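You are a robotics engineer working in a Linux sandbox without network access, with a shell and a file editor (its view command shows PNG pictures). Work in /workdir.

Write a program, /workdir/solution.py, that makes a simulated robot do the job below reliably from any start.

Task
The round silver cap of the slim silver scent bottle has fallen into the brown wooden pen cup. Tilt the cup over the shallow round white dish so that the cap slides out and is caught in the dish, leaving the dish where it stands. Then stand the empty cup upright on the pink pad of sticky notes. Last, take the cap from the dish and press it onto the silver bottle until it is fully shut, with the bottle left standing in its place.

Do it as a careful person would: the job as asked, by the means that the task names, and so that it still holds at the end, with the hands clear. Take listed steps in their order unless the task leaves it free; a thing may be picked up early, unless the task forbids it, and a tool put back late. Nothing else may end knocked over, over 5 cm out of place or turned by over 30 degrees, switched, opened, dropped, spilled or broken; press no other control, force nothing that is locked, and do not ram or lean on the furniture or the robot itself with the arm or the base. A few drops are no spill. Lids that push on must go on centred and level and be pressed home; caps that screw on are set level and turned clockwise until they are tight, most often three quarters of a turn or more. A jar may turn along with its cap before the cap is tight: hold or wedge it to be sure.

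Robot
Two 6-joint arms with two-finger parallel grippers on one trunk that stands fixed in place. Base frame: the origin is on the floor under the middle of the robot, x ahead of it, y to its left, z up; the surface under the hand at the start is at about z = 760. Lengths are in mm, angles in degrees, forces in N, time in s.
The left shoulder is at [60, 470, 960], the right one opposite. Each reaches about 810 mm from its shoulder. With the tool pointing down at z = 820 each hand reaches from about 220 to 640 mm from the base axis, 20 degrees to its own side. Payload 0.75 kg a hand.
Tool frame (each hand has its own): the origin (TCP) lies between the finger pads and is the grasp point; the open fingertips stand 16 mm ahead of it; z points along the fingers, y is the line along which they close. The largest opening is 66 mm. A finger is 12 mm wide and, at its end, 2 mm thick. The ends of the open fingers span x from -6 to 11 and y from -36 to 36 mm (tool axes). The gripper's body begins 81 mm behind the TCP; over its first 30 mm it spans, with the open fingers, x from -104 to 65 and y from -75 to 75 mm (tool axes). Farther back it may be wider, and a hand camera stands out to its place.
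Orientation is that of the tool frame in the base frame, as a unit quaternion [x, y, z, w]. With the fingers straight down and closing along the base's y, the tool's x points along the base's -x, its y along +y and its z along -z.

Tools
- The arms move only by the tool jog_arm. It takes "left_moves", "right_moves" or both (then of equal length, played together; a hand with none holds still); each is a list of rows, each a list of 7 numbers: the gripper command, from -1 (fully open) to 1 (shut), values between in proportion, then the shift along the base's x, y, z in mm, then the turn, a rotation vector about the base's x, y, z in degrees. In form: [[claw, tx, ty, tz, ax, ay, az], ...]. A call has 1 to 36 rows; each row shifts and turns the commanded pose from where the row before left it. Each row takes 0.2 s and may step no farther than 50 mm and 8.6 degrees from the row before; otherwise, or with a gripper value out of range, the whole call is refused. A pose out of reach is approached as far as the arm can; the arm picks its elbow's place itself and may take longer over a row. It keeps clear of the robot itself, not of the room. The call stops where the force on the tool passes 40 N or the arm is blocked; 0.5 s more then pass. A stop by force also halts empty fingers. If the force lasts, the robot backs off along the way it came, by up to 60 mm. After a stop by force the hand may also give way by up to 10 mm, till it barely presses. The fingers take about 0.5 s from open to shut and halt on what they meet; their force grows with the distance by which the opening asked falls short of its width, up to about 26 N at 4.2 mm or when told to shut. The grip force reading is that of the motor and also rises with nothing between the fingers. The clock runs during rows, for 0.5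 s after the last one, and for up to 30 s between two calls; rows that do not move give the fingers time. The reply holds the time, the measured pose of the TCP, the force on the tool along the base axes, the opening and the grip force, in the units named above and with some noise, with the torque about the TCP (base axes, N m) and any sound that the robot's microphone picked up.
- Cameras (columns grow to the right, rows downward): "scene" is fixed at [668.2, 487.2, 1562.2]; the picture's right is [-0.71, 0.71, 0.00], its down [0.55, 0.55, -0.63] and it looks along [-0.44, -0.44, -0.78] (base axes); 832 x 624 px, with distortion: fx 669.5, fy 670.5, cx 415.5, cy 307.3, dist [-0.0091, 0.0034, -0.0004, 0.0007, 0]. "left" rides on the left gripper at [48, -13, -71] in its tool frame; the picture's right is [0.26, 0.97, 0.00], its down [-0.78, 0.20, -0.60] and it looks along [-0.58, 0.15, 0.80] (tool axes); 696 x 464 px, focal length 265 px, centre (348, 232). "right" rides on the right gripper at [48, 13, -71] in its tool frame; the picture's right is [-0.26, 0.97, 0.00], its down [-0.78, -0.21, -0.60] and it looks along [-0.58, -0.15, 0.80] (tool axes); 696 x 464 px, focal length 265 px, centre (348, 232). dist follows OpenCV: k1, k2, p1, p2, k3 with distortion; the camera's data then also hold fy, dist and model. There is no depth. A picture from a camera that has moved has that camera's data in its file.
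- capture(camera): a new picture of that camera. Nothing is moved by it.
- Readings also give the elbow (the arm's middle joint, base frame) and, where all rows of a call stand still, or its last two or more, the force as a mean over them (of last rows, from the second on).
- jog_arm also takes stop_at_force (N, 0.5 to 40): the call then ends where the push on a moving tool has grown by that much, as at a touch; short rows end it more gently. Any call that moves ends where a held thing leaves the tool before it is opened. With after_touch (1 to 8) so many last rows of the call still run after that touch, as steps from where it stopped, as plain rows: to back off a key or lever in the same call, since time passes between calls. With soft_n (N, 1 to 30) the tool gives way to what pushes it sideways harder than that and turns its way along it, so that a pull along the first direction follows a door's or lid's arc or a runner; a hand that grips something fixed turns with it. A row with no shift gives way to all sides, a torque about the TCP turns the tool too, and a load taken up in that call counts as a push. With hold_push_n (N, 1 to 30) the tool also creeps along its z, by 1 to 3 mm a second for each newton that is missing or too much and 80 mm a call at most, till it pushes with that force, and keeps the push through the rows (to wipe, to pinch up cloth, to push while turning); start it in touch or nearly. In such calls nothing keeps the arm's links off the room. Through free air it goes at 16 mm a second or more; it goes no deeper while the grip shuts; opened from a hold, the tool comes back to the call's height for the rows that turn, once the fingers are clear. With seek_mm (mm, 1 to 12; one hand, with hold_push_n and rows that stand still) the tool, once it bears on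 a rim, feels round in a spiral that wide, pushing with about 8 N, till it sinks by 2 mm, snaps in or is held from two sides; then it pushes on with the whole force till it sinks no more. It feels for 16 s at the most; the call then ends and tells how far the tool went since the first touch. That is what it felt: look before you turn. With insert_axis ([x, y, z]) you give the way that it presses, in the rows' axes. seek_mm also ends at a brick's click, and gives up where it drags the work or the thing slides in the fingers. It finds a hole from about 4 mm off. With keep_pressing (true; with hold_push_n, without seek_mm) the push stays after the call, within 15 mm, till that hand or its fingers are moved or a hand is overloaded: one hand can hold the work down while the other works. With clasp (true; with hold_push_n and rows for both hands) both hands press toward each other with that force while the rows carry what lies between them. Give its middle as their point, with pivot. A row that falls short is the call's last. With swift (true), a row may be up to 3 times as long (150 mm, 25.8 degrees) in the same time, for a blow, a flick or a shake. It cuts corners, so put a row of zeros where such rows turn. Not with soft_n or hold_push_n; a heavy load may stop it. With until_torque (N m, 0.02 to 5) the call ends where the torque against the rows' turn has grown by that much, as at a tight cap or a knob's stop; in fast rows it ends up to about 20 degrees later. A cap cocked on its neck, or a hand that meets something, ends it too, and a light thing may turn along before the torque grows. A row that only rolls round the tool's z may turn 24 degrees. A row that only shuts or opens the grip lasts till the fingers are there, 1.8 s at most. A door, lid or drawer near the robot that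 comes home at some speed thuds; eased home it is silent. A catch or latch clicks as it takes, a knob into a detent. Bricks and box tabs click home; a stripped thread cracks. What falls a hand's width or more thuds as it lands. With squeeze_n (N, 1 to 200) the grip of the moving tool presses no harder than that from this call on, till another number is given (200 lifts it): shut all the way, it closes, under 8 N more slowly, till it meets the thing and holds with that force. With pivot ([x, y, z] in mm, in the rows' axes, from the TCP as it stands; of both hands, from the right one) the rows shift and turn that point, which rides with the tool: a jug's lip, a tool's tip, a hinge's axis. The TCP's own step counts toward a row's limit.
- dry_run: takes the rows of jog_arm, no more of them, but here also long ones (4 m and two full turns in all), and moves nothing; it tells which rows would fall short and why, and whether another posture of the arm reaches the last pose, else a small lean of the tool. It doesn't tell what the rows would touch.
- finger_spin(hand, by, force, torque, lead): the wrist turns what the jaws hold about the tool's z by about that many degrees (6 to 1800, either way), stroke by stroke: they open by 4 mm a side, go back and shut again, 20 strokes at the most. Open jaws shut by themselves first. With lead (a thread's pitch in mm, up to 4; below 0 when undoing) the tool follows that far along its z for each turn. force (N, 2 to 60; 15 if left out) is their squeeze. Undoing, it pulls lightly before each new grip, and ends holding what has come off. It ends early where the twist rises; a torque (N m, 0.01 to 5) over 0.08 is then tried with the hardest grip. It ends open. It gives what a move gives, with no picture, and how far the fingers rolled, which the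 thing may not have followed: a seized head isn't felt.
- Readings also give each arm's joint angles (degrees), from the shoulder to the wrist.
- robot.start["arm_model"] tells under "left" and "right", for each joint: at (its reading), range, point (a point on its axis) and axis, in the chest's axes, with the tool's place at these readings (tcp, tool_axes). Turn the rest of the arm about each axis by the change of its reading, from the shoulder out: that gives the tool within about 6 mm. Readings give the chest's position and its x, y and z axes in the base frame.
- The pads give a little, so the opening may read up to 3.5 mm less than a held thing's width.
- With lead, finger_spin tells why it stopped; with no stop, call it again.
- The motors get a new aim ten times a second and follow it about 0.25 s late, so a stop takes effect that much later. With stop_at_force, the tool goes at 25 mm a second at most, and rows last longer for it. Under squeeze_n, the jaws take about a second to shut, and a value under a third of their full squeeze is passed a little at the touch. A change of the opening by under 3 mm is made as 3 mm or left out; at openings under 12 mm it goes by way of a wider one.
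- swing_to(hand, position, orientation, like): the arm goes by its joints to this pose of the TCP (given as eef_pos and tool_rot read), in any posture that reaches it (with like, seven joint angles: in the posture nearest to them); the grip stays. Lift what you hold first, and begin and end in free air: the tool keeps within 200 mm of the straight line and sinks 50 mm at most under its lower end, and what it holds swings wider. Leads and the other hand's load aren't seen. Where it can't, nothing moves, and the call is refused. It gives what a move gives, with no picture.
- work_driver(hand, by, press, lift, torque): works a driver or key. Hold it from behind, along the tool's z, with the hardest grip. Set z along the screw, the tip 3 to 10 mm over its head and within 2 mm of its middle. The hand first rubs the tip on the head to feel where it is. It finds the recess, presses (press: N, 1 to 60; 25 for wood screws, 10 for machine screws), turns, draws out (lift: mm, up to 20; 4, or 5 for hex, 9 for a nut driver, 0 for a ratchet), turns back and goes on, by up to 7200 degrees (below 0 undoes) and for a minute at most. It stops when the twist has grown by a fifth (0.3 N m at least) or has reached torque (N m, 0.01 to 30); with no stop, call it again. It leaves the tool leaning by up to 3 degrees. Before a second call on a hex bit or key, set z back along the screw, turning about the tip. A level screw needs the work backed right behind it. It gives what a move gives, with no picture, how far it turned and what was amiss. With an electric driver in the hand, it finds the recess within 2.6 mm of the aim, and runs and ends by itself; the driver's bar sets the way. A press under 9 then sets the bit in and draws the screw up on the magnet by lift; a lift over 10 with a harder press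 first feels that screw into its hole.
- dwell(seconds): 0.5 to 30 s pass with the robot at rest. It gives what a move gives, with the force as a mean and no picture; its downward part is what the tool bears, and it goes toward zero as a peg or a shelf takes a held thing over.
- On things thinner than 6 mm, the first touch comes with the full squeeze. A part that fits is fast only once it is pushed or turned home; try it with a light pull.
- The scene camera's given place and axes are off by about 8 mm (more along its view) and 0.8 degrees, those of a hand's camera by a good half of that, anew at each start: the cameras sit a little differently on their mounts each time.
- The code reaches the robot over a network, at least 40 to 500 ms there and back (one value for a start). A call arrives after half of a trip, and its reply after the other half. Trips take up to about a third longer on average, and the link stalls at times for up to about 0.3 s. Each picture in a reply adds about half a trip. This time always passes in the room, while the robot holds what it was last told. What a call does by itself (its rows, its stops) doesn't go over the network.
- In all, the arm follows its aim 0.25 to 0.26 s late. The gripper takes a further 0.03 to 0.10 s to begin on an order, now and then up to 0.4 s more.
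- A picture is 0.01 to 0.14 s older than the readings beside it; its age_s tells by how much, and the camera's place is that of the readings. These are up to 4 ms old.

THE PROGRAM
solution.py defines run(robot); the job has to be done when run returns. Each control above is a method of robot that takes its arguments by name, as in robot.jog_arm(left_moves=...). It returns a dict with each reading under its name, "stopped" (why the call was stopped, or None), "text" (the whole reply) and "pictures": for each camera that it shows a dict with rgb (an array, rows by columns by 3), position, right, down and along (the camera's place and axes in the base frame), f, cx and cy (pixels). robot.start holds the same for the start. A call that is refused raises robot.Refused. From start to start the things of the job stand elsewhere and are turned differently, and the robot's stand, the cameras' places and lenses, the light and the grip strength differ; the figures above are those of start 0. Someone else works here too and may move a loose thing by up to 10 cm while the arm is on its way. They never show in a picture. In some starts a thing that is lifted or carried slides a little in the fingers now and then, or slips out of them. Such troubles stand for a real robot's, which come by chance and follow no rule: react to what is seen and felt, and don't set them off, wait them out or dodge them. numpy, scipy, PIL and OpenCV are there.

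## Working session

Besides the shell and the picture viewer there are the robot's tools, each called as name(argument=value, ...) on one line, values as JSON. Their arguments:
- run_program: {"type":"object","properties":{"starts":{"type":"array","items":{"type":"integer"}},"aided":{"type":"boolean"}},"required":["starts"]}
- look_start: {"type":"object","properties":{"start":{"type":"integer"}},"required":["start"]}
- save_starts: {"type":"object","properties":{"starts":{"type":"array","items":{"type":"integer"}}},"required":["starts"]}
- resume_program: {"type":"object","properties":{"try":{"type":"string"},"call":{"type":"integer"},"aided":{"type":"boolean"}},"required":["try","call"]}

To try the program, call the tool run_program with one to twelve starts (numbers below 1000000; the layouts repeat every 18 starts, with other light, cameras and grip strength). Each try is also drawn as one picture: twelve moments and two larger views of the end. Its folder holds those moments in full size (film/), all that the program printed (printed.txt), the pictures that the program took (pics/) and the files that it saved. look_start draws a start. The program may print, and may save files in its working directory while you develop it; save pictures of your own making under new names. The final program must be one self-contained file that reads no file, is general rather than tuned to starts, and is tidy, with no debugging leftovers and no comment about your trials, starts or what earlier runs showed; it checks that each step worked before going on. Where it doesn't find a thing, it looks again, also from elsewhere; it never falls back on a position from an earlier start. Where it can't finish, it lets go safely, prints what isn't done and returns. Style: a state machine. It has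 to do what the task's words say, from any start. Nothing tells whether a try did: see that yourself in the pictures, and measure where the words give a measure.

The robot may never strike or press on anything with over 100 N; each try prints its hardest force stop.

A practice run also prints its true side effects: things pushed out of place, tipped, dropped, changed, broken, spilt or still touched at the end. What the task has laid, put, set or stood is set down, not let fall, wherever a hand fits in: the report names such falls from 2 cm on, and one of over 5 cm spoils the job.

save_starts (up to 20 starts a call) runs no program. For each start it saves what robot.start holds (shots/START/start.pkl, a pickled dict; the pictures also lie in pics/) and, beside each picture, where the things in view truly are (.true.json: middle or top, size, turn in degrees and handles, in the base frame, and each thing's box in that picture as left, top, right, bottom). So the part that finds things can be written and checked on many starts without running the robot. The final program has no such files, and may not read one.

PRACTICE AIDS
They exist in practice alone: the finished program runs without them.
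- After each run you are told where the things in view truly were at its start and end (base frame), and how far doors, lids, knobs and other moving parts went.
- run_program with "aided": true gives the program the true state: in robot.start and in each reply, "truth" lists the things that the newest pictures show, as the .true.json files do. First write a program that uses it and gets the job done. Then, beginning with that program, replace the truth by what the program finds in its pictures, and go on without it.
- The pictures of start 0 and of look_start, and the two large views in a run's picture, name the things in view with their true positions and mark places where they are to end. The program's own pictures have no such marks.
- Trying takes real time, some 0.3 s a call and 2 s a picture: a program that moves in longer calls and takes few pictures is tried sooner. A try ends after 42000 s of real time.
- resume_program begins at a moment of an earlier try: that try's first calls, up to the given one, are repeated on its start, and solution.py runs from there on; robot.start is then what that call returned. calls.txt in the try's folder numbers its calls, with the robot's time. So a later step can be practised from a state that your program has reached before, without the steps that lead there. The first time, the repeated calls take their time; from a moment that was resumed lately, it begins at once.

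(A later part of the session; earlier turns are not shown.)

View /workdir/tmp/m.png

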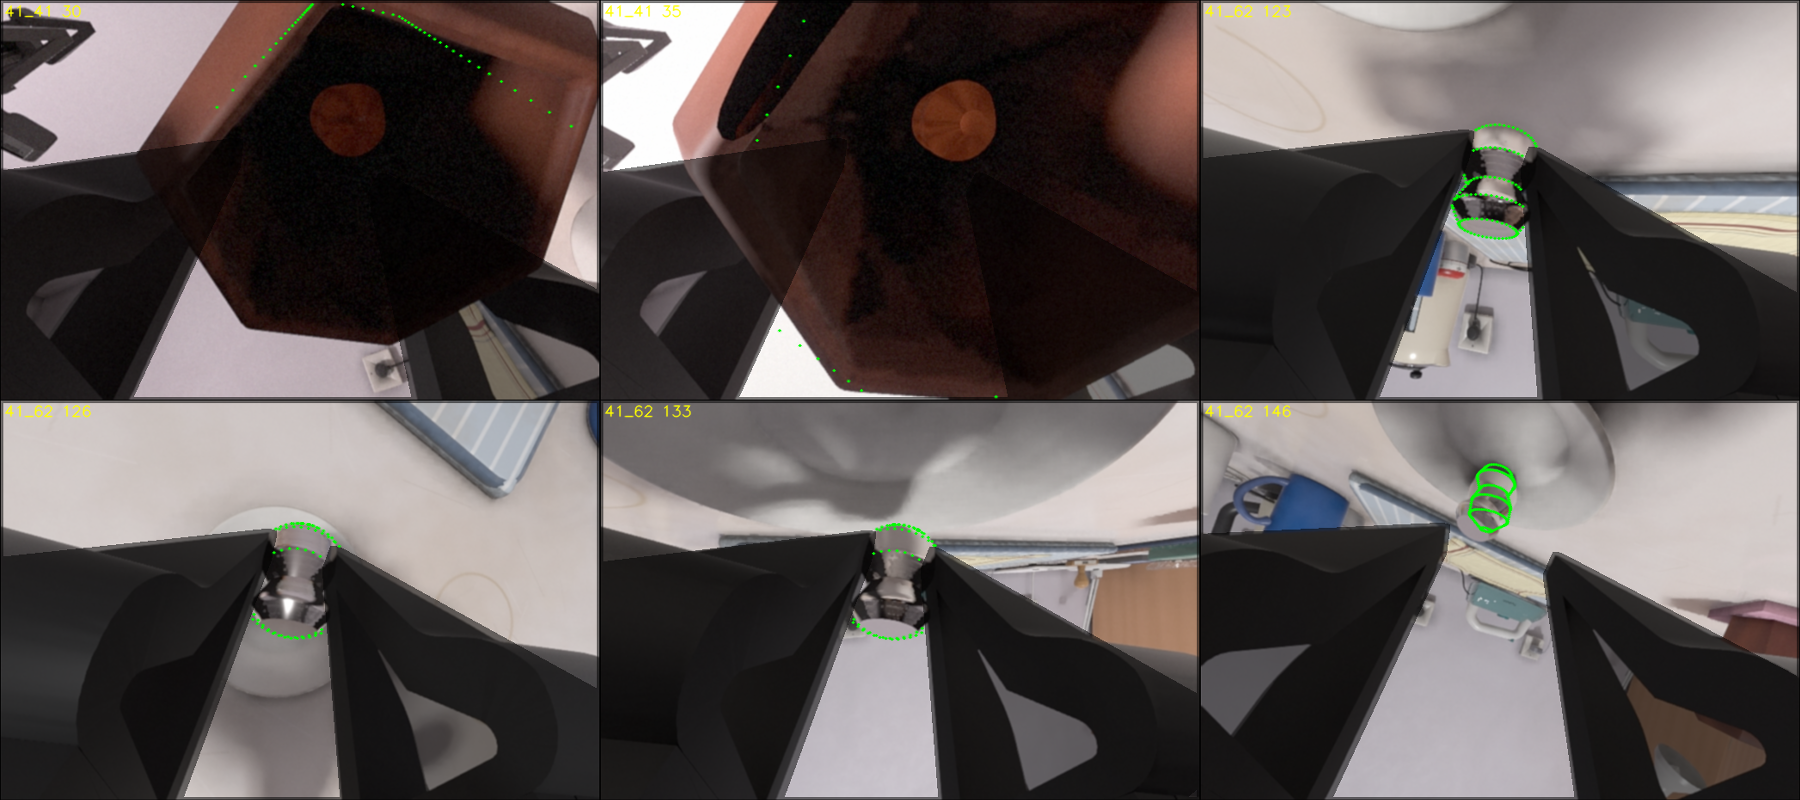

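```bash
cd /workdir; wc -l src/*; cat src/a_base.py src/b_shapes.py src/c_vision.py
```

```text
   105 src/a_base.py
   156 src/b_shapes.py
   203 src/c_vision.py
   288 src/d_arm.py
   103 src/e_room.py
   319 src/f_plans.py
   228 src/g_find.py
    89 src/h_table.py
    66 src/i_gauge.py
   559 src/j_job.py
  2116 total
"""Pour the scent bottle's cap from the pen cup into the dish, stand the cup on the
sticky notes, and press the cap onto the bottle.

Lengths are in mm and angles in degrees. A pose is a 4 x 4 matrix in the base frame.
A thing's own frame has its origin in the middle of its foot and z along its axis.
"""
import collections
import contextlib
import functools
import itertools
import math
import re

import cv2
import numpy as np
from scipy.spatial.transform import Rotation

TABLE = 760.0
UP = np.array([0.0, 0.0, 1.0])


# ---------------------------------------------------------------- rigid motions

def turn(vector):
    return cv2.Rodrigues(np.radians(np.asarray(vector, float)))[0]


def turn_vector(rotation):
    return Rotation.from_matrix(rotation).as_rotvec(degrees=True)


def about_x(angle):
    c, s = math.cos(math.radians(angle)), math.sin(math.radians(angle))
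    return np.array([[1, 0, 0], [0, c, -s], [0, s, c]])


def about_y(angle):
    c, s = math.cos(math.radians(angle)), math.sin(math.radians(angle))
    return np.array([[c, 0, s], [0, 1, 0], [-s, 0, c]])


def about_z(angle):
    c, s = math.cos(math.radians(angle)), math.sin(math.radians(angle))
    return np.array([[c, -s, 0], [s, c, 0], [0, 0, 1]])


def aim(heading, pitch, roll=0.0):
    """Axes whose z has this heading and points down by pitch."""
    return about_z(heading) @ about_y(90 + pitch) @ about_z(roll)


def pose(place=(0, 0, 0), axes=None):
    result = np.eye(4)
    result[:3, 3] = place
    if axes is not None:
        result[:3, :3] = axes
    return result


def inverse(frame):
    return pose(-frame[:3, 3] @ frame[:3, :3], frame[:3, :3].T)


def carry(frame, points):
    return np.asarray(points, float) @ frame[:3, :3].T + frame[:3, 3]


def shifted(frame, shift):
    return pose(frame[:3, 3] + shift, frame[:3, :3])


def turned(frame, rotation, pivot):
    return pose(pivot + rotation @ (frame[:3, 3] - pivot), rotation @ frame[:3, :3])


def difference(start, end):
    """The shift and the rotation vector that lead from one pose to another."""
    return end[:3, 3] - start[:3, 3], turn_vector(end[:3, :3] @ start[:3, :3].T)


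def size(vector):
    return float(np.linalg.norm(vector))


def unit(vector):
    return vector / max(size(vector), 1e-9)


def wrap(angle, period=360.0):
    return (angle + period / 2) % period - period / 2


def heading_of(vector):
    return math.degrees(math.atan2(vector[1], vector[0]))


def angle_between(a, b):
    return math.degrees(math.acos(np.clip(unit(a) @ unit(b), -1, 1)))


def align(a, b):
    """The smallest rotation that takes direction a to direction b."""
    return turn(unit(np.cross(a, b)) * angle_between(a, b))


# ---------------------------------------------------------------- shapes
# outline(eye) gives the edges seen from eye, in the thing's frame: points and tangents.

def line_points(start, end, count):
    along = (np.arange(count) + 0.5) / count
    return start + (end - start) * along[:, None], np.tile(unit(end - start), (count, 1))


def ring_points(radius, height, count, phase=0.0):
    a = phase + (np.arange(count) + 0.5) * 2 * np.pi / count
    return (np.c_[radius * np.cos(a), radius * np.sin(a), np.full(count, height)],
            np.c_[-np.sin(a), np.cos(a), np.zeros(count)])


def joined(parts):
    return tuple(np.vstack([np.zeros((0, 3)), *(part[k] for part in parts)]) for k in (0, 1))


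class Shape:
    """profile lists (radius, height) from the foot up; spacing is that of outline points."""

    def __init__(self, profile, spacing):
        self.profile = np.array(profile, float)
        self.spacing = spacing
        self.height = self.profile[-1, 1]
        self.radius = self.profile[:, 0].max()
        self.middle = UP * self.height / 2
        self.hull = np.vstack([ring_points(r, z, 12)[0] for r, z in self.profile])

    def count(self, length):
        return max(1, round(length / self.spacing))

    def wall(self, heights):
        """The radius to keep out of."""
        return np.interp(heights, self.profile[:, 1], self.profile[:, 0])

    def distance(self, points):
        """Roughly how far points lie outside the solid."""
        heights = points[..., 2]
        side = np.hypot(points[..., 0], points[..., 1]) - self.wall(heights)
        ends = np.maximum(-heights, heights - self.height)
        return np.where((side > 0) & (ends > 0), np.hypot(side, ends), np.maximum(side, ends))


class Prism(Shape):
    """A convex solid whose sides face along x and at equal steps from there."""

    def __init__(self, profile, spacing, sides, rim):
        super().__init__(profile, spacing)
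        self.sides, self.rim = sides, rim
        self.corners = np.array([ring_points(r, z, sides)[0] for r, z in self.profile])
        self.hull = self.corners.reshape(-1, 3)

    def outline(self, eye):
        here, after = self.corners, np.roll(self.corners, -1, axis=1)
        normals = np.cross(after[:-1] - here[:-1], here[1:] - here[:-1])
        facing = np.vstack([[eye[2] < 0] * self.sides, ((eye - here[:-1]) * normals).sum(2) > 0,
                            [eye[2] > self.height] * self.sides])
        edges = [(here[k, j], after[k, j]) for k, j in np.argwhere(facing[:-1] != facing[1:])]
        upright = facing[1:-1] != np.roll(facing[1:-1], 1, axis=1)
        edges += [(here[k, j], here[k + 1, j]) for k, j in np.argwhere(upright)]
        if eye[2] - self.height > 0.15 * size(eye):
            rim = ring_points(self.rim, self.height, self.sides)[0]
            edges += [(rim[j - 1], rim[j]) for j in range(self.sides) if facing[-2, j - 1]]
        return joined([line_points(a, b, self.count(size(b - a))) for a, b in edges])


class Lathe(Shape):
    """A round solid; creases are the places in the profile that show as rings."""

    def __init__(self, profile, spacing, creases, sparse_below=0.0):
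        super().__init__(profile, spacing)
        self.creases, self.sparse_below = creases, sparse_below

    def wall(self, heights):
        return self.radius

    def outline(self, eye):
        reach, facing = max(math.hypot(eye[0], eye[1]), 1e-6), math.atan2(eye[1], eye[0])
        parts = []
        for (r0, z0), (r1, z1) in zip(self.profile[:-1], self.profile[1:]):
            cosine = (r0 + (r1 - r0) / (z1 - z0) * (eye[2] - z0)) / reach
            if abs(cosine) < 1:
                thinning = 3 if z1 <= self.sparse_below else 1
                count = self.count(math.hypot(r1 - r0, z1 - z0) / thinning)
                for a in (facing - math.acos(cosine), facing + math.acos(cosine)):
                    out = np.array([math.cos(a), math.sin(a), 0])
                    parts.append(line_points(out * r0 + UP * z0, out * r1 + UP * z1, count))
        for radius, height in self.profile[self.creases]:
            thinning = 3 if height < self.sparse_below else 1
            parts.append(ring_points(radius, height, self.count(2 * np.pi * radius / thinning), facing))
        points, tangents = joined(parts)
        rays = eye - points
        rays /= np.linalg.norm(rays, axis=1)[:, None]
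        steps = points[:, None] + rays[:, None] * np.geomspace(0.6, self.height, 20)[None, :, None]
        wall = np.interp(steps[..., 2], self.profile[:, 1], self.profile[:, 0], left=0, right=0)
        seen = ~(np.hypot(steps[..., 0], steps[..., 1]) < wall - 0.1).any(1)
        return points[seen], tangents[seen]


class Bowl(Shape):
    """An open dish: its rim and, where the rim does not hide it, the edge of its floor."""

    def __init__(self, profile, spacing, floor):
        super().__init__(profile, spacing)
        self.floor = floor

    def surface(self, radii):
        return np.interp(radii, [self.floor[0] + 2, self.radius - 1], [8, self.height + 1])

    def distance(self, points):
        radii = np.hypot(points[..., 0], points[..., 1])
        above = points[..., 2] - self.surface(radii)
        side = radii - self.radius - 1
        return np.where(side > 0, np.hypot(side, np.maximum(above, 0)), above * np.interp(radii, [25, 35], [1, 0.8]))

    def outline(self, eye):
        points, tangents = ring_points(*self.floor, self.count(np.pi * self.floor[0]))
        crossing = points + (eye - points) * (self.height - self.floor[1]) / (eye[2] - self.floor[1])
        seen = (np.hypot(crossing[:, 0], crossing[:, 1]) < self.radius - 4) & (eye[2] > self.height)
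        return joined([ring_points(self.radius, self.height, self.count(2 * np.pi * self.radius)),
                       (points[seen], tangents[seen])])


class Fingers:
    """The edges of both fingers near their tips, in the tool's frame."""
    middle = np.array([3.0, 0.0, 16.0])

    def __init__(self, opening):
        half = opening / 2 - 0.1
        tip_front, tip_back = np.array([7.7, half, 16]), np.array([-2.0, half, 16])
        back, outer_tip = np.array([-16.6, half + 4, -25]), np.array([7.7, half + 2.3, 16])
        outer = np.array([14.1, half + 15.3, -15])
        edges = [(tip_front, tip_back, 0.1, 0.9, 8), (tip_back, back, 0.03, 1, 20), (outer_tip, outer, 0.04, 1, 20)]
        points, tangents = joined([line_points(a + (b - a) * s, a + (b - a) * e, n) for a, b, s, e, n in edges])
        wedge = np.array([tip_front, tip_back, outer_tip, tip_back + (back - tip_back) * 2.2,
                          outer_tip + (outer - outer_tip) * 2.2, [20, half + 3, -52]])
        mirror = np.array([1, -1, 1])
        self.edges = joined([(points, tangents), (points * mirror, tangents * mirror)])
        self.wedges = (wedge, wedge * mirror)

    def outline(self, eye):
        return self.edges


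CUP = Prism([(27.8, 0), (38.4, 92.6), (29.3, 105)], 3.5, sides=6, rim=28.2)
PAD = Prism([(53.7, 0), (53.7, 10)], 4.0, sides=4, rim=53.7)
DISH = Bowl([(31, 0), (54, 23)], 4.0, floor=(30, 4))
BOTTLE = Lathe([(14.6, 0), (12.6, 8), (12.7, 23), (13.4, 39), (15.6, 60), (17.6, 75.4), (15.75, 92.7), (6.7, 102.8),
                (6.3, 115.5), (4.0, 115.6), (4.0, 121.5)], 1.5, creases=[0, 5, 6, 7, 8, 10], sparse_below=76)
CAP = Lathe([(9.3, 0), (12.9, 5.9), (9.5, 13.7), (13.2, 21.9), (12.95, 31.3), (3.6, 39.2)], 1.5, creases=range(6))
NECK, SEAT = 116.8, 106.5
CAPPED = Lathe([*BOTTLE.profile[:8], (6.6, SEAT - 0.1), *(CAP.profile + [0, SEAT])], 1.5,
               creases=[0, 5, 6, 7, 9, 10, 11, 12, 13, 14], sparse_below=76)


# ---------------------------------------------------------------- fitting shapes to pictures

class View:
    """A picture, the pose of its camera, and the pixels that nothing known hides."""

    def __init__(self, picture, camera=None):
        if camera is None:
            axes = np.c_[picture["right"], picture["down"], picture["along"]]
            camera = pose(picture["position"], Rotation.from_matrix(axes).as_matrix())
        self.camera = camera
        self.focal = np.array([picture["f"], picture.get("fy", picture["f"])])
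        self.centre = np.array([picture["cx"], picture["cy"]]) - 0.5
        self.distortion = picture.get("dist")
        self.fixed = self.distortion is not None
        self.image = cv2.GaussianBlur(np.asarray(picture["rgb"], np.float32), (0, 0), 0.8)
        self.free = np.zeros(self.image.shape[:2], np.uint8)
        self.free[3:-3, 3:-3] = 1
        dx, dy = (cv2.Sobel(self.image, cv2.CV_32F, *order) / 8 for order in ((1, 0), (0, 1)))
        self.tensor = np.dstack([(dx * dx - dy * dy).sum(2), 2 * (dx * dy).sum(2), (dx * dx + dy * dy).sum(2)])
        self.grain = 3 * float(np.percentile(self.tensor[..., 2], 35)) + 2.0
        self.fields = {}

    def white(self):
        """The colour of the table, which fills most of the strip in front of the robot."""
        strip = block((280, 520), (-250, 450), (TABLE, TABLE))
        pixels = self.pixels(strip[self.depths(strip) > 40])
        columns, rows = pixels[self.shows(pixels)].round().astype(int).T
        return np.median(self.image[rows, columns] if len(rows) > 20 else self.image.reshape(-1, 3), 0) + 2

    def glitter(self):
        """Near 1 where the picture has fine detail, as on polished metal, and near 0 where it is smooth."""
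        detail = np.log(self.image + 12)
        detail -= cv2.GaussianBlur(detail, (0, 0), 2.5)
        energy = sum(cv2.Sobel(detail, cv2.CV_32F, *order) ** 2 for order in ((1, 0), (0, 1))).sum(2)
        return cv2.GaussianBlur(energy / (energy + 20 * np.percentile(energy[self.free > 0], 25)), (0, 0), 1.0)

    @property
    def eye(self):
        return self.camera[:3, 3]

    def depths(self, points):
        return (points - self.eye) @ self.camera[:3, 2]

    def pixels(self, points):
        local = (np.asarray(points, float) - self.eye) @ self.camera[:3, :3]
        flat = local[..., :2] / np.maximum(local[..., 2:], 2.0)
        if self.distortion is not None:
            k1, k2, p1, p2, k3 = self.distortion
            x, y = np.clip(flat[..., 0], -2, 2), np.clip(flat[..., 1], -2, 2)
            r2 = x * x + y * y
            gain = 1 + r2 * (k1 + r2 * (k2 + r2 * k3))
            flat = np.stack([x * gain + 2 * p1 * x * y + p2 * (r2 + 2 * x * x),
                             y * gain + p1 * (r2 + 2 * y * y) + 2 * p2 * x * y], -1)
        return self.centre + self.focal * flat

    def ray(self, pixel):
        return unit(self.camera[:3, :3] @ np.r_[(pixel - self.centre) / self.focal, 1])

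    def at_height(self, pixel, height):
        ray = self.ray(pixel)
        return self.eye + ray * (height - self.eye[2]) / min(ray[2], -1e-3)

    def region(self, points):
        """The pixels within the convex hull of the points."""
        mask = np.zeros_like(self.free)
        corners = np.clip(self.pixels(points), -8000, 8000).round().astype(np.int32)
        return cv2.fillConvexPoly(mask, cv2.convexHull(corners), 1)

    def hide(self, points, margin=3):
        self.free[cv2.dilate(self.region(points), np.ones((2 * margin + 1,) * 2, np.uint8)) > 0] = 0
        self.fields = {}

    def shows(self, pixels):
        rows, columns = self.free.shape
        column, row = pixels[:, 0].round().clip(0, columns - 1), pixels[:, 1].round().clip(0, rows - 1)
        return self.free[row.astype(int), column.astype(int)] > 0

    def field(self, blur):
        """Edge directions as doubled angles, near unit length on clear edges of any contrast."""
        if blur not in self.fields:
            energy = cv2.GaussianBlur(self.tensor[..., 2], (0, 0), 2.0)
            field = self.tensor[..., :2] / (0.5 * (self.tensor[..., 2] + energy) + self.grain)[..., None]
            field *= self.free[..., None]
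            self.fields[blur] = cv2.GaussianBlur(field, (0, 0), blur) if blur else field
        return self.fields[blur]

    def outline(self, shape, frame):
        """The shape's edge points, their pixels, and their normals in the picture."""
        points, tangents = shape.outline(carry(inverse(frame), self.eye))
        points, tangents = carry(frame, points), tangents @ frame[:3, :3].T
        ahead = self.depths(points) > 15
        points, tangents = points[ahead], tangents[ahead]
        pixels = self.pixels(points)
        along = self.pixels(points + 0.2 * tangents) - pixels
        along /= np.linalg.norm(along, axis=1)[:, None] + 1e-9
        return points, pixels, np.c_[along[:, 1], -along[:, 0]]

    def nearest_edges(self, pixels, normals, reach):
        """How far along each normal the most likely edge lies, and a weight for it."""
        offsets = np.arange(-reach - 1, reach + 1.01, 0.5)
        lines = pixels[:, None] + normals[:, None] * offsets[None, :, None]
        sideways = np.c_[-normals[:, 1], normals[:, 0]][:, None]
        profile = sum(cv2.remap(self.image, (lines + k * sideways).astype(np.float32), None, cv2.INTER_CUBIC,
                                borderMode=cv2.BORDER_REPLICATE) for k in (-1.3, 0, 1.3)) / 3
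        slope = np.linalg.norm(profile[:, 2:] - profile[:, :-2], axis=2)
        before, here, after = slope[:, :-2], slope[:, 1:-1], slope[:, 2:]
        offsets = offsets[2:-2]
        merit = np.sqrt(here) * ((here > before) & (here >= after)) * np.exp(-1.1 * (offsets / reach) ** 2)
        best = np.arange(len(pixels)), merit.argmax(1)
        a, b, c = before[best], here[best], after[best]
        found = merit[best] > 0
        distance = offsets[best[1]] + found * 0.25 * (a - c) / np.minimum(a - 2 * b + c, -1e-6)
        return distance, found * b * b / (b * b + 4 * self.grain)

    def agreement(self, shape, frame, blur=0):
        """How well the picture's edges follow the outline (about 0 to 1), and the share in sight."""
        _, pixels, normals = self.outline(shape, frame)
        seen = self.shows(pixels)
        if seen.sum() < 12:
            return 0.0, 0.0
        sampled = cv2.remap(self.field(blur), pixels[seen][None].astype(np.float32), None, cv2.INTER_LINEAR)[0]
        return float((sampled * doubled(normals[seen])).sum(1).mean()), float(seen.mean())


def doubled(normals):
    return np.c_[normals[:, 0] ** 2 - normals[:, 1] ** 2, 2 * normals[:, 0] * normals[:, 1]]


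def sweep(view, shape, seeds, reach, keep, blur=1.5):
    """Slides each seed's outline over the picture by up to reach pixels; gives the best poses."""
    field = np.pad(view.field(blur), ((2 * reach,) * 2, (2 * reach,) * 2, (0, 0)))
    width = 2 * reach + 1
    peaks = []
    for seed in seeds:
        _, pixels, normals = view.outline(shape, seed)
        corners = pixels.round().astype(int) + reach
        inside = ((corners >= 0) & (corners + width <= field.shape[1::-1])).all(1)
        if inside.sum() < 12:
            continue
        stride = 1 + inside.sum() // 130
        corners, weights = corners[inside][::stride], doubled(normals[inside][::stride]).astype(np.float32)
        total = np.zeros((width, width), np.float32)
        for (x, y), weight in zip(corners, weights):
            total += cv2.transform(field[y:y + width, x:x + width], weight[None])
        total *= stride / len(pixels)
        middle = carry(seed, shape.middle)
        for _ in range(2):
            _, score, _, spot = cv2.minMaxLoc(total)
            ray = view.ray(view.pixels(middle) + np.array(spot) - reach)
            peaks.append((score, shifted(seed, view.eye + ray * size(middle - view.eye) - middle)))
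            cv2.circle(total, spot, 6, -1.0, -1)
    return [frame for _, frame in sorted(peaks, key=lambda peak: -peak[0])[:keep]]


class Prior:
    """Where a shape is expected, with the spreads of its place and of its lean. The place is that of
    the pivot, a point in the shape's frame, or else that of its middle."""

    def __init__(self, frame, place, tilt, pivot=None):
        self.frame, self.pivot = frame, pivot
        self.weights = np.diag(1 / np.r_[np.broadcast_to(place, 3), np.broadcast_to(tilt, 3)])

    def centre(self, shape, frame):
        return carry(frame, shape.middle if self.pivot is None else self.pivot)

    def misfit(self, shape, frame):
        """The weighted departure of a pose; a turn about the shape's own axis does not count."""
        lean = turn_vector(align(self.frame[:3, 2], frame[:3, 2]))
        return self.weights @ np.r_[self.centre(shape, frame) - self.centre(shape, self.frame), lean]


def refine(views, shape, frame, prior, reaches=(5, 4, 3, 2, 2, 1.5)):
    """Moves a pose until the shape's outline lies on the edges of all views."""
    for reach in reaches:
        middle = prior.centre(shape, frame)
        rows, gaps, weights = [np.zeros((0, 6))], [[]], [[]]
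        for view in views:
            points, pixels, normals = view.outline(shape, frame)
            seen = view.shows(pixels)
            if seen.sum() < 8:
                continue
            points, pixels, normals = points[seen], pixels[seen], normals[seen]
            gap, weight = view.nearest_edges(pixels, normals, reach)
            slope = np.stack([((view.pixels(points + step) - pixels) * normals).sum(1) * 10
                              for step in np.eye(3) / 10], 1)
            rows.append(np.c_[slope, np.radians(np.cross(points - middle, slope))])
            gaps.append(gap)
            weights.append(weight)
        rows, gaps, weights = np.vstack(rows), np.concatenate(gaps), np.concatenate(weights)
        spin = np.r_[0, 0, 0, frame[:3, 2]]
        springs = prior.weights @ (np.eye(6) - np.outer(spin, spin))
        pull = springs.T @ prior.misfit(shape, frame)
        stiffness = springs.T @ springs + np.outer(spin, spin) * (0.03 if isinstance(shape, Prism) else 100)
        step = np.zeros(6)
        for scale in (1.0, 0.5, 0.3, 0.25):
            trust = weights / (1 + ((gaps - rows @ step) / (scale * reach)) ** 2) / (0.5 * reach) ** 2
            step = np.linalg.solve(rows.T @ (rows * trust[:, None]) + stiffness, rows.T @ (trust * gaps) - pull)
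        frame = shifted(turned(frame, turn(step[3:]), middle), step[:3])
    return frame
```

```bash
cd /workdir; cat src/d_arm.py src/e_room.py
```

```text
# ---------------------------------------------------------------- the arms

class Setback(Exception):
    """A step did not go as planned."""


def block(xs, ys, zs, spacing=20.0):
    lines = [np.linspace(a, b, 1 + math.ceil(abs(b - a) / spacing)) for a, b in (xs, ys, zs)]
    return np.array(list(itertools.product(*lines)))


def straight(start, end, pace=15.0):
    """Poses along a straight move, without the first; pace is the mm from one to the next."""
    shift, spin = difference(start, end)
    count = max(1, math.ceil(max(size(shift), 4 * size(spin)) / pace))
    return [pose(start[:3, 3] + shift * k / count, turn(spin * k / count) @ start[:3, :3])
            for k in range(1, count + 1)]


def blend(start, end, pace=2.5):
    """Postures along an even move of all joints, without the first."""
    count = max(1, math.ceil(np.abs((end - start) * [1, 1, 1, 0.4, 0.6, 0.4]).max() / pace))
    return [start + (end - start) * k / count for k in range(1, count + 1)]


class Chain:
    """An arm's geometry. A posture is: waist, shoulder, elbow, forearm roll, wrist, tool roll.
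    The elbow stays well bent, because near full stretch its friction reads as a large force."""
    UPPER, FOREARM, HAND, CROOK = 305.94, 300.0, 200.0, 11.31
    LOW = np.array([-170, -99, 44, -168, -100, -168])
    HIGH = np.array([170, 65, 170, 168, 120, 168])

    def __init__(self, name):
        self.name, self.sign = name, -1 if name == "left" else 1
        self.shoulder = np.array([60.0, -470.0 * self.sign, 960.0])
        self.blocks = [block((-31, 31), (-68, 68), (-105, -72)), block((-104, -50), (-23, 23), (-125, -88), 12),
                       block((42, 65), (4 * self.sign, 26 * self.sign), (-90, -68)),
                       block((-25, 25), (-35, 35), (-225, -125), 25)]
        self.body = np.vstack(self.blocks)

    def links(self, posture):
        """The elbow, the wrist and the tool's pose."""
        waist = about_z(self.sign * posture[0])
        forearm = waist @ about_y(posture[1] + posture[2])
        elbow = self.shoulder + waist @ about_y(posture[1] + self.CROOK)[:, 2] * self.UPPER
        wrist = elbow + forearm[:, 2] * self.FOREARM
        axes = forearm @ about_z(self.sign * posture[3]) @ about_y(posture[4]) @ about_z(self.sign * posture[5])
        return elbow, wrist, pose(wrist + axes[:, 2] * self.HAND, axes)

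    def forward(self, posture):
        return self.links(posture)[2]

    def postures(self, frame, spare=0.0):
        """The postures that reach a pose with at least spare degrees left to every limit."""
        reach = frame[:3, 3] - frame[:3, 2] * self.HAND - self.shoulder
        cosine = (reach @ reach - self.UPPER ** 2 - self.FOREARM ** 2) / (2 * self.UPPER * self.FOREARM)
        if abs(cosine) > 1:
            return []
        bend = math.acos(cosine)
        upper = math.degrees(math.atan2(math.hypot(reach[0], reach[1]), reach[2])
                             - math.atan2(self.FOREARM * math.sin(bend), self.UPPER + self.FOREARM * cosine))
        waist, bend = heading_of(reach), math.degrees(bend)
        hand = (about_z(waist) @ about_y(upper + bend)).T @ frame[:3, :3]
        wrist = math.degrees(math.acos(min(1.0, max(-1.0, hand[2, 2]))))
        roll, spin = heading_of(hand[:, 2]), heading_of((-hand[2, 0], hand[2, 1]))
        found = [np.array([self.sign * waist, upper - self.CROOK, bend + self.CROOK, self.sign * wrap(roll + flip),
                           wrist * side, self.sign * wrap(spin + flip)]) for flip, side in ((0, 1), (180, -1))]
        return [posture for posture in found if self.leeway(posture) >= spare]

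    def leeway(self, posture):
        return min((posture - self.LOW).min(), (self.HIGH - posture).min())

    def posture(self, frame, near, spare=0.0):
        return min(self.postures(frame, spare), key=lambda found: np.abs(found - near).sum(), default=None)

    def trace(self, frames, start, spare=0.0):
        """The postures along a run of poses, or None where the arm cannot follow it smoothly."""
        path = [start]
        for frame in frames:
            posture = self.posture(frame, path[-1], spare)
            if posture is None or np.abs(posture - path[-1]).max() > 50:
                return None
            path.append(posture)
        return path[1:]

    def balls(self, posture):
        """Balls that cover the forearm and the hand, with some room to spare."""
        elbow, wrist, tool = self.links(posture)
        hand = [((0, 0, -10), 50), ((0, 40, -80), 70), ((0, -40, -80), 70), ((-70, 0, -105), 60),
                ((50, 13 * self.sign, -80), 50), ((0, 0, -150), 70)]
        return [(carry(tool, place), radius) for place, radius in hand] + [(p, 70) for p in np.linspace(wrist, elbow, 5)]

    def radial(self, point):
        return heading_of(point - self.shoulder)


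class Arm(Chain):
    """Moves an arm. Friction leaves each joint a dead band, so the commands lead the motion."""
    DEAD_BAND = np.array([0.2, 2.2, 0.6, 0.2, 0.4, 0.2])
    STRAIGHT_WRIST = 8.0

    def __init__(self, rig, name):
        super().__init__(name)
        self.rig, self.claw, self.lead = rig, -1.0, np.zeros(6)
        self.mount, self.load = np.eye(4), None

    def reading(self, name):
        return self.rig.readings[f"{self.name}_{name}"]

    @property
    def tool(self):
        return pose(self.reading("eef_pos"), Rotation.from_quat(self.reading("tool_rot")).as_matrix())

    @property
    def held(self):
        return self.tool @ self.load.frame

    @property
    def opening(self):
        return self.reading("gripper_width")

    @property
    def joints(self):
        coarse = np.delete(np.array(self.reading("joint angles"), float), 2)
        fine = self.posture(self.tool, coarse, -30)
        return coarse if fine is None or np.abs(fine - coarse).max() > 4 else fine

    def parts(self):
        """Sets of points whose hulls cover the arm and what it holds."""
        elbow, wrist, tool = self.links(self.joints)
        cube = block(*[(-40, 40)] * 3, 80)
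        limbs = [np.vstack([cube + a, cube + b]) for a, b in ((self.shoulder, elbow), (elbow, wrist))]
        hand = [*self.blocks, *Fingers(self.opening).wedges, *([self.load.points] if self.load else [])]
        return limbs + [carry(tool, points) for points in hand]

    def send(self, rows, **options):
        rows = [[float(value) for value in (self.claw, *row)] for row in rows]
        return self.rig.call("jog_arm", **{self.name + "_moves": rows}, **options)

    def drive(self, path, **options):
        """Runs through postures that lie close together. Gives the reason if it was stopped."""
        here = self.joints
        frames = [self.forward(here + self.lead)]
        for before, after in zip([here, *path], path):
            self.lead = np.clip(self.lead + 8 * (after - before), -self.DEAD_BAND / 2, self.DEAD_BAND / 2)
            frames += straight(frames[-1], self.forward(after + self.lead), 30)
        rows = [np.concatenate(difference(a, b)) for a, b in zip(frames, frames[1:])]
        for first in range(0, len(rows), 36):
            stopped = self.send(rows[first:first + 36], **options)
            if stopped:
                return stopped
        return None

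    def swing(self, posture):
        frame, lead = self.forward(posture), np.sign(posture - self.joints) * self.DEAD_BAND / 2
        stopped = self.rig.call("swing_to", hand=self.name, position=frame[:3, 3].tolist(),
                                orientation=Rotation.from_matrix(frame[:3, :3]).as_quat().tolist(),
                                like=np.insert(posture, 2, 0).tolist())
        self.lead = lead
        return stopped

    def run(self, path):
        """Follows a path of postures, and swings by the joints where the wrist is nearly straight."""
        bent = [self.is_bent(before, after) for before, after in zip([self.joints, *path], path)]
        first = 0
        while first < len(path):
            end = next((k for k in range(first, len(path)) if bent[k] != bent[first]), len(path))
            if bent[first]:
                stopped = self.drive(path[first:end])
            else:
                end, stopped = self.swing_along(path, first, min(end, first + 10))
            if stopped:
                raise Setback(f"the {self.name} arm was stopped ({stopped})")
            if size(self.tool[:3, 3] - self.forward(path[end - 1])[:3, 3]) > 45:
                raise Setback(f"the {self.name} arm fell short of its aim")
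            first = end

    def swing_along(self, path, first, end):
        """Swings to the posture before end, or to one near it if that is refused."""
        for other in (end, end + 2, end + 4, end - 2, end + 7):
            if first < other <= len(path):
                with contextlib.suppress(Setback):
                    return other, self.swing(path[other - 1])
        return end, self.drive(path[first:end])

    def is_bent(self, before, after):
        return before[4] * after[4] > 0 and min(abs(before[4]), abs(after[4])) > self.STRAIGHT_WRIST

    def line(self, frame, pace=15.0):
        path = self.trace(straight(self.tool, frame, pace), self.joints, -4)
        if path is None:
            raise Setback(f"the {self.name} arm cannot make a straight move")
        return path

    def move(self, frame, pace=15.0, within=None):
        """Goes straight to a pose; with within, it then corrects until it is that near."""
        stopped = self.drive(self.line(frame, pace))
        if stopped:
            raise Setback(f"the {self.name} arm was stopped ({stopped})")
        if within:
            self.settle(frame, within)

    def lower(self, frame):
        """Goes slowly towards a pose, and stops at a touch. An early stop may be friction, so it tries once more."""
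        for force in (13, 20):
            if not self.drive(self.line(frame, 3), stop_at_force=force) or self.tool[2, 3] < frame[2, 3] + 5:
                return

    def settle(self, frame, within):
        for _ in range(8):
            shift, spin = difference(self.tool, frame)
            if size(shift) < within and size(spin) < 1.2 + within / 2:
                return
            self.nudge(0.85 * shift, 0.85 * spin)

    def nudge(self, shift, spin, reluctance=None, **options):
        """A small step that puts place before turn, and spares the sticky shoulder if it can."""
        here, lead = self.joints, self.lead
        start, weights = self.forward(here), np.array([1, 1, 1, 0.7, 0.7, 0.7])
        slopes = np.array([np.concatenate(difference(start, self.forward(here + step))) * 100 * weights
                           for step in np.eye(6) / 100]).T
        for damping in (reluctance or 0.05, 1e4):
            step = np.linalg.solve(slopes.T @ slopes + np.diag([0.05, damping, 0.05, 0.05, 0.05, 0.05]),
                                   slopes.T @ (np.r_[shift, spin] * weights))
            if abs(step[1]) > 0.3:
                break
        if self.drive([here + step], **options):
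            raise Setback(f"the {self.name} arm was stopped in a small step")
        lost = step + self.lead - lead - (self.joints - here)
        self.lead = np.clip(lead + lost, -self.DEAD_BAND / 2, self.DEAD_BAND / 2)

    def creep(self, shift):
        """A small shift of the command as it stands, with no lead."""
        if self.send([np.r_[shift, 0, 0, 0]]):
            raise Setback(f"the {self.name} arm was stopped in a small step")

    def grip(self, opening, **options):
        self.claw = 1 - opening / 33
        self.send([np.zeros(6)] * 3, **options)

    def look(self):
        view = View(self.rig.picture(self.name))
        tool = self.tool
        view.camera = tool @ self.mount @ inverse(tool) @ view.camera
        for wedge in Fingers(self.opening).wedges:
            view.hide(carry(tool, wedge))
        return view

    def calibrate(self):
        """Finds how the camera sits on its mount from where it shows the fingers."""
        view, tool, fingers = View(self.rig.picture(self.name)), self.tool, Fingers(self.opening)
        seeds = [shifted(tool, depth * unit(tool[:3, 3] - view.eye)) for depth in range(-9, 10, 3)]
        fits = [refine([view], fingers, seed, Prior(tool, 5, 0.5)) for seed in sweep(view, fingers, seeds, 35, 3)]
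        best = max(fits, key=lambda fit: view.agreement(fingers, fit)[0])
        self.mount = inverse(best) @ tool
        note("mount", view.agreement(fingers, best)[0], self.mount[:3, 3])


class Rig:
    """The robot and its latest readings."""

    def __init__(self, robot):
        self.robot, self.readings, self.sounds = robot, robot.start, []
        self.arms = [Arm(self, "left"), Arm(self, "right")]

    def other(self, arm):
        return self.arms[arm is self.arms[0]]

    def ask(self, control, **arguments):
        try:
            reply = getattr(self.robot, control)(**arguments)
        except self.robot.Refused as refusal:
            raise Setback(f"{control} was refused ({refusal})") from refusal
        self.sounds += re.findall(r"heard: *(.*)", reply["text"])
        return reply

    def call(self, control, **arguments):
        """Moves the robot. Gives the reason if it was stopped."""
        self.readings = self.ask(control, **arguments)
        return self.readings["stopped"]

    def heard(self, sound):
        return any(sound in each for each in self.sounds)

    def picture(self, camera):
        return self.ask("capture", camera=camera)["pictures"][camera]


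# ---------------------------------------------------------------- keeping clear

def finger_corners(opening):
    """Sets of points on both fingers in the tool's frame, each with the room that it needs."""
    depths = np.array([16, 8, 0, -8, -16, -27, -38, -50, -70])
    sides = np.interp(depths, [-70, -25, 16], [-28, -17, -3]), np.interp(depths, [-70, -15, 16], [28, 14.5, 8.5])
    faces = np.interp(depths, [-70, -25, -10], [6, 4, 0]), np.interp(depths, [-50, -15, 16], [30, 15.5, 2.5])
    points = np.vstack([np.c_[x, sign * (opening / 2 + y), depths] for x in sides for y in faces for sign in (1, -1)])
    needs = np.interp(points[:, 2], [-50, -15, 16], [8, 4, 1])
    return [(points[needs == need], need) for need in np.unique(needs)]


class Load:
    """A held thing, its pose in the tool's frame, and how well that fitted the last picture."""

    def __init__(self, shape, frame, fit=math.inf):
        self.shape, self.frame, self.fit = shape, frame, fit
        rings = np.linspace(0, shape.height, 2 + int(shape.height / 20))
        radii = np.interp(rings, shape.profile[:, 1], shape.profile[:, 0])
        self.points = carry(frame, np.vstack([shape.hull] + [ring_points(r, z, 12)[0] for r, z in zip(radii, rings)]))

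    def differs(self, other):
        """Whether it sits so differently in the fingers that a plan made for the other does not hold."""
        shift = carry(self.frame - other.frame, self.shape.middle)
        return size(shift) > 5 or angle_between(self.frame[:3, 2], other.frame[:3, 2]) > 5


class Room:
    """What a hand has to keep clear of: the table, the robot's own deck, the things of the job,
    the unknown clutter that may stand farther off than back, and balls that cover the other arm."""
    DECK_EDGE, DECK_TOP = 195.0, 835.0
    LOW_CLUTTER, TALL_CLUTTER = 12.0, 130.0

    def __init__(self, things, back, balls=()):
        self.things = {shape: inverse(frame) for shape, frame in things.items()}
        self.back, self.balls = back, balls

    def gaps(self, points, skip=()):
        """How near the points come to each obstacle."""
        x, z = points[..., 0], points[..., 2]
        found = {"table": z - TABLE, "deck": np.maximum(x - self.DECK_EDGE, z - self.DECK_TOP),
                 "clutter": np.maximum(self.back - x, z - TABLE - self.TALL_CLUTTER)}
        found |= {shape: shape.distance(carry(into, points)) for shape, into in self.things.items() if shape not in skip}
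        if self.balls:
            found["arm"] = np.array([np.linalg.norm(points - middle, axis=-1) - radius for middle, radius in self.balls])
        return {obstacle: float(gaps.min()) for obstacle, gaps in found.items()}

    def margins(self, arm, path, opening=66.0, load=None, touching=()):
        """The room to spare from each obstacle along a path; fingers and load may meet the things in touching."""
        links = [arm.links(posture) for posture in path]
        tools = np.array([tool for _, _, tool in links])

        def placed(points):
            return points @ tools[:, :3, :3].transpose(0, 2, 1) + tools[:, None, :3, 3]

        parts = [(np.array([np.linspace(wrist, elbow, 8) for elbow, wrist, _ in links]), 45, ())]
        parts += [(placed(points), need, touching) for points, need in finger_corners(opening)]
        parts += [(placed(load.points), 0, touching)] if load else []
        spare = {obstacle: gap - (self.LOW_CLUTTER if obstacle == "table" else 8)
                 for obstacle, gap in self.gaps(placed(arm.body)).items()}
        for points, need, skip in parts:
            for obstacle, gap in self.gaps(points, skip).items():
                spare[obstacle] = min(spare[obstacle], gap - need)
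        return spare

    def clearance(self, *arguments, **options):
        return min(self.margins(*arguments, **options).values())


def raised(arm, posture, lift):
    """A posture with the tool higher up, drawn in towards the shoulder as far as need be."""
    frame = arm.forward(posture)
    inward = unit((arm.shoulder - arm.links(posture)[1]) * [1, 1, 0])
    for draw in (0, 20, 50):
        found = arm.posture(shifted(frame, UP * lift + inward * draw), posture)
        if found is not None:
            return found
    return posture - [0, lift / 8, 0, 0, 0, 0]


def route(arm, room, start, goal, opening=66.0, load=None, steepest=180.0):
    """A path through free air, over whatever is in the way, or None. It comes
    close to an obstacle only if its ends do, and leans the load by steepest at most."""
    ends = room.margins(arm, [start, goal], opening, load)
    best, best_merit = None, -math.inf
    for first, last in ((0, 0), (40, 0), (0, 40), (40, 40), (100, 0), (0, 100), (100, 40), (40, 100), (100, 100),
                        (170, 100), (100, 170), (170, 170)):
        corners = [start, *[raised(arm, p, lift) for p, lift in ((start, first), (goal, last)) if lift], goal]
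        path = [posture for a, b in zip(corners, corners[1:]) for posture in blend(a, b)]
        leans = [angle_between((arm.forward(p) @ load.frame)[:3, 2], UP) for p in path] if load else [0]
        spare = room.margins(arm, path, opening, load)
        if max(leans) > max(steepest, leans[0] + 3) or any(spare[each] < min(ends[each] - 2, 6) for each in ends):
            continue
        midway = room.margins(arm, path[3:-3], opening, load) if len(path) > 6 else ends
        lack = (sum(max(0.0, min(ends[each] - 2, 35) - spare[each]) for each in ends)
                + sum(max(0.0, 35 - gap) for gap in midway.values()) * (len(path) > 6))
        if -lack - 0.15 * len(path) > best_merit:
            best, best_merit = path, -lack - 0.15 * len(path)
            if lack < 1:
                break
    return best
```

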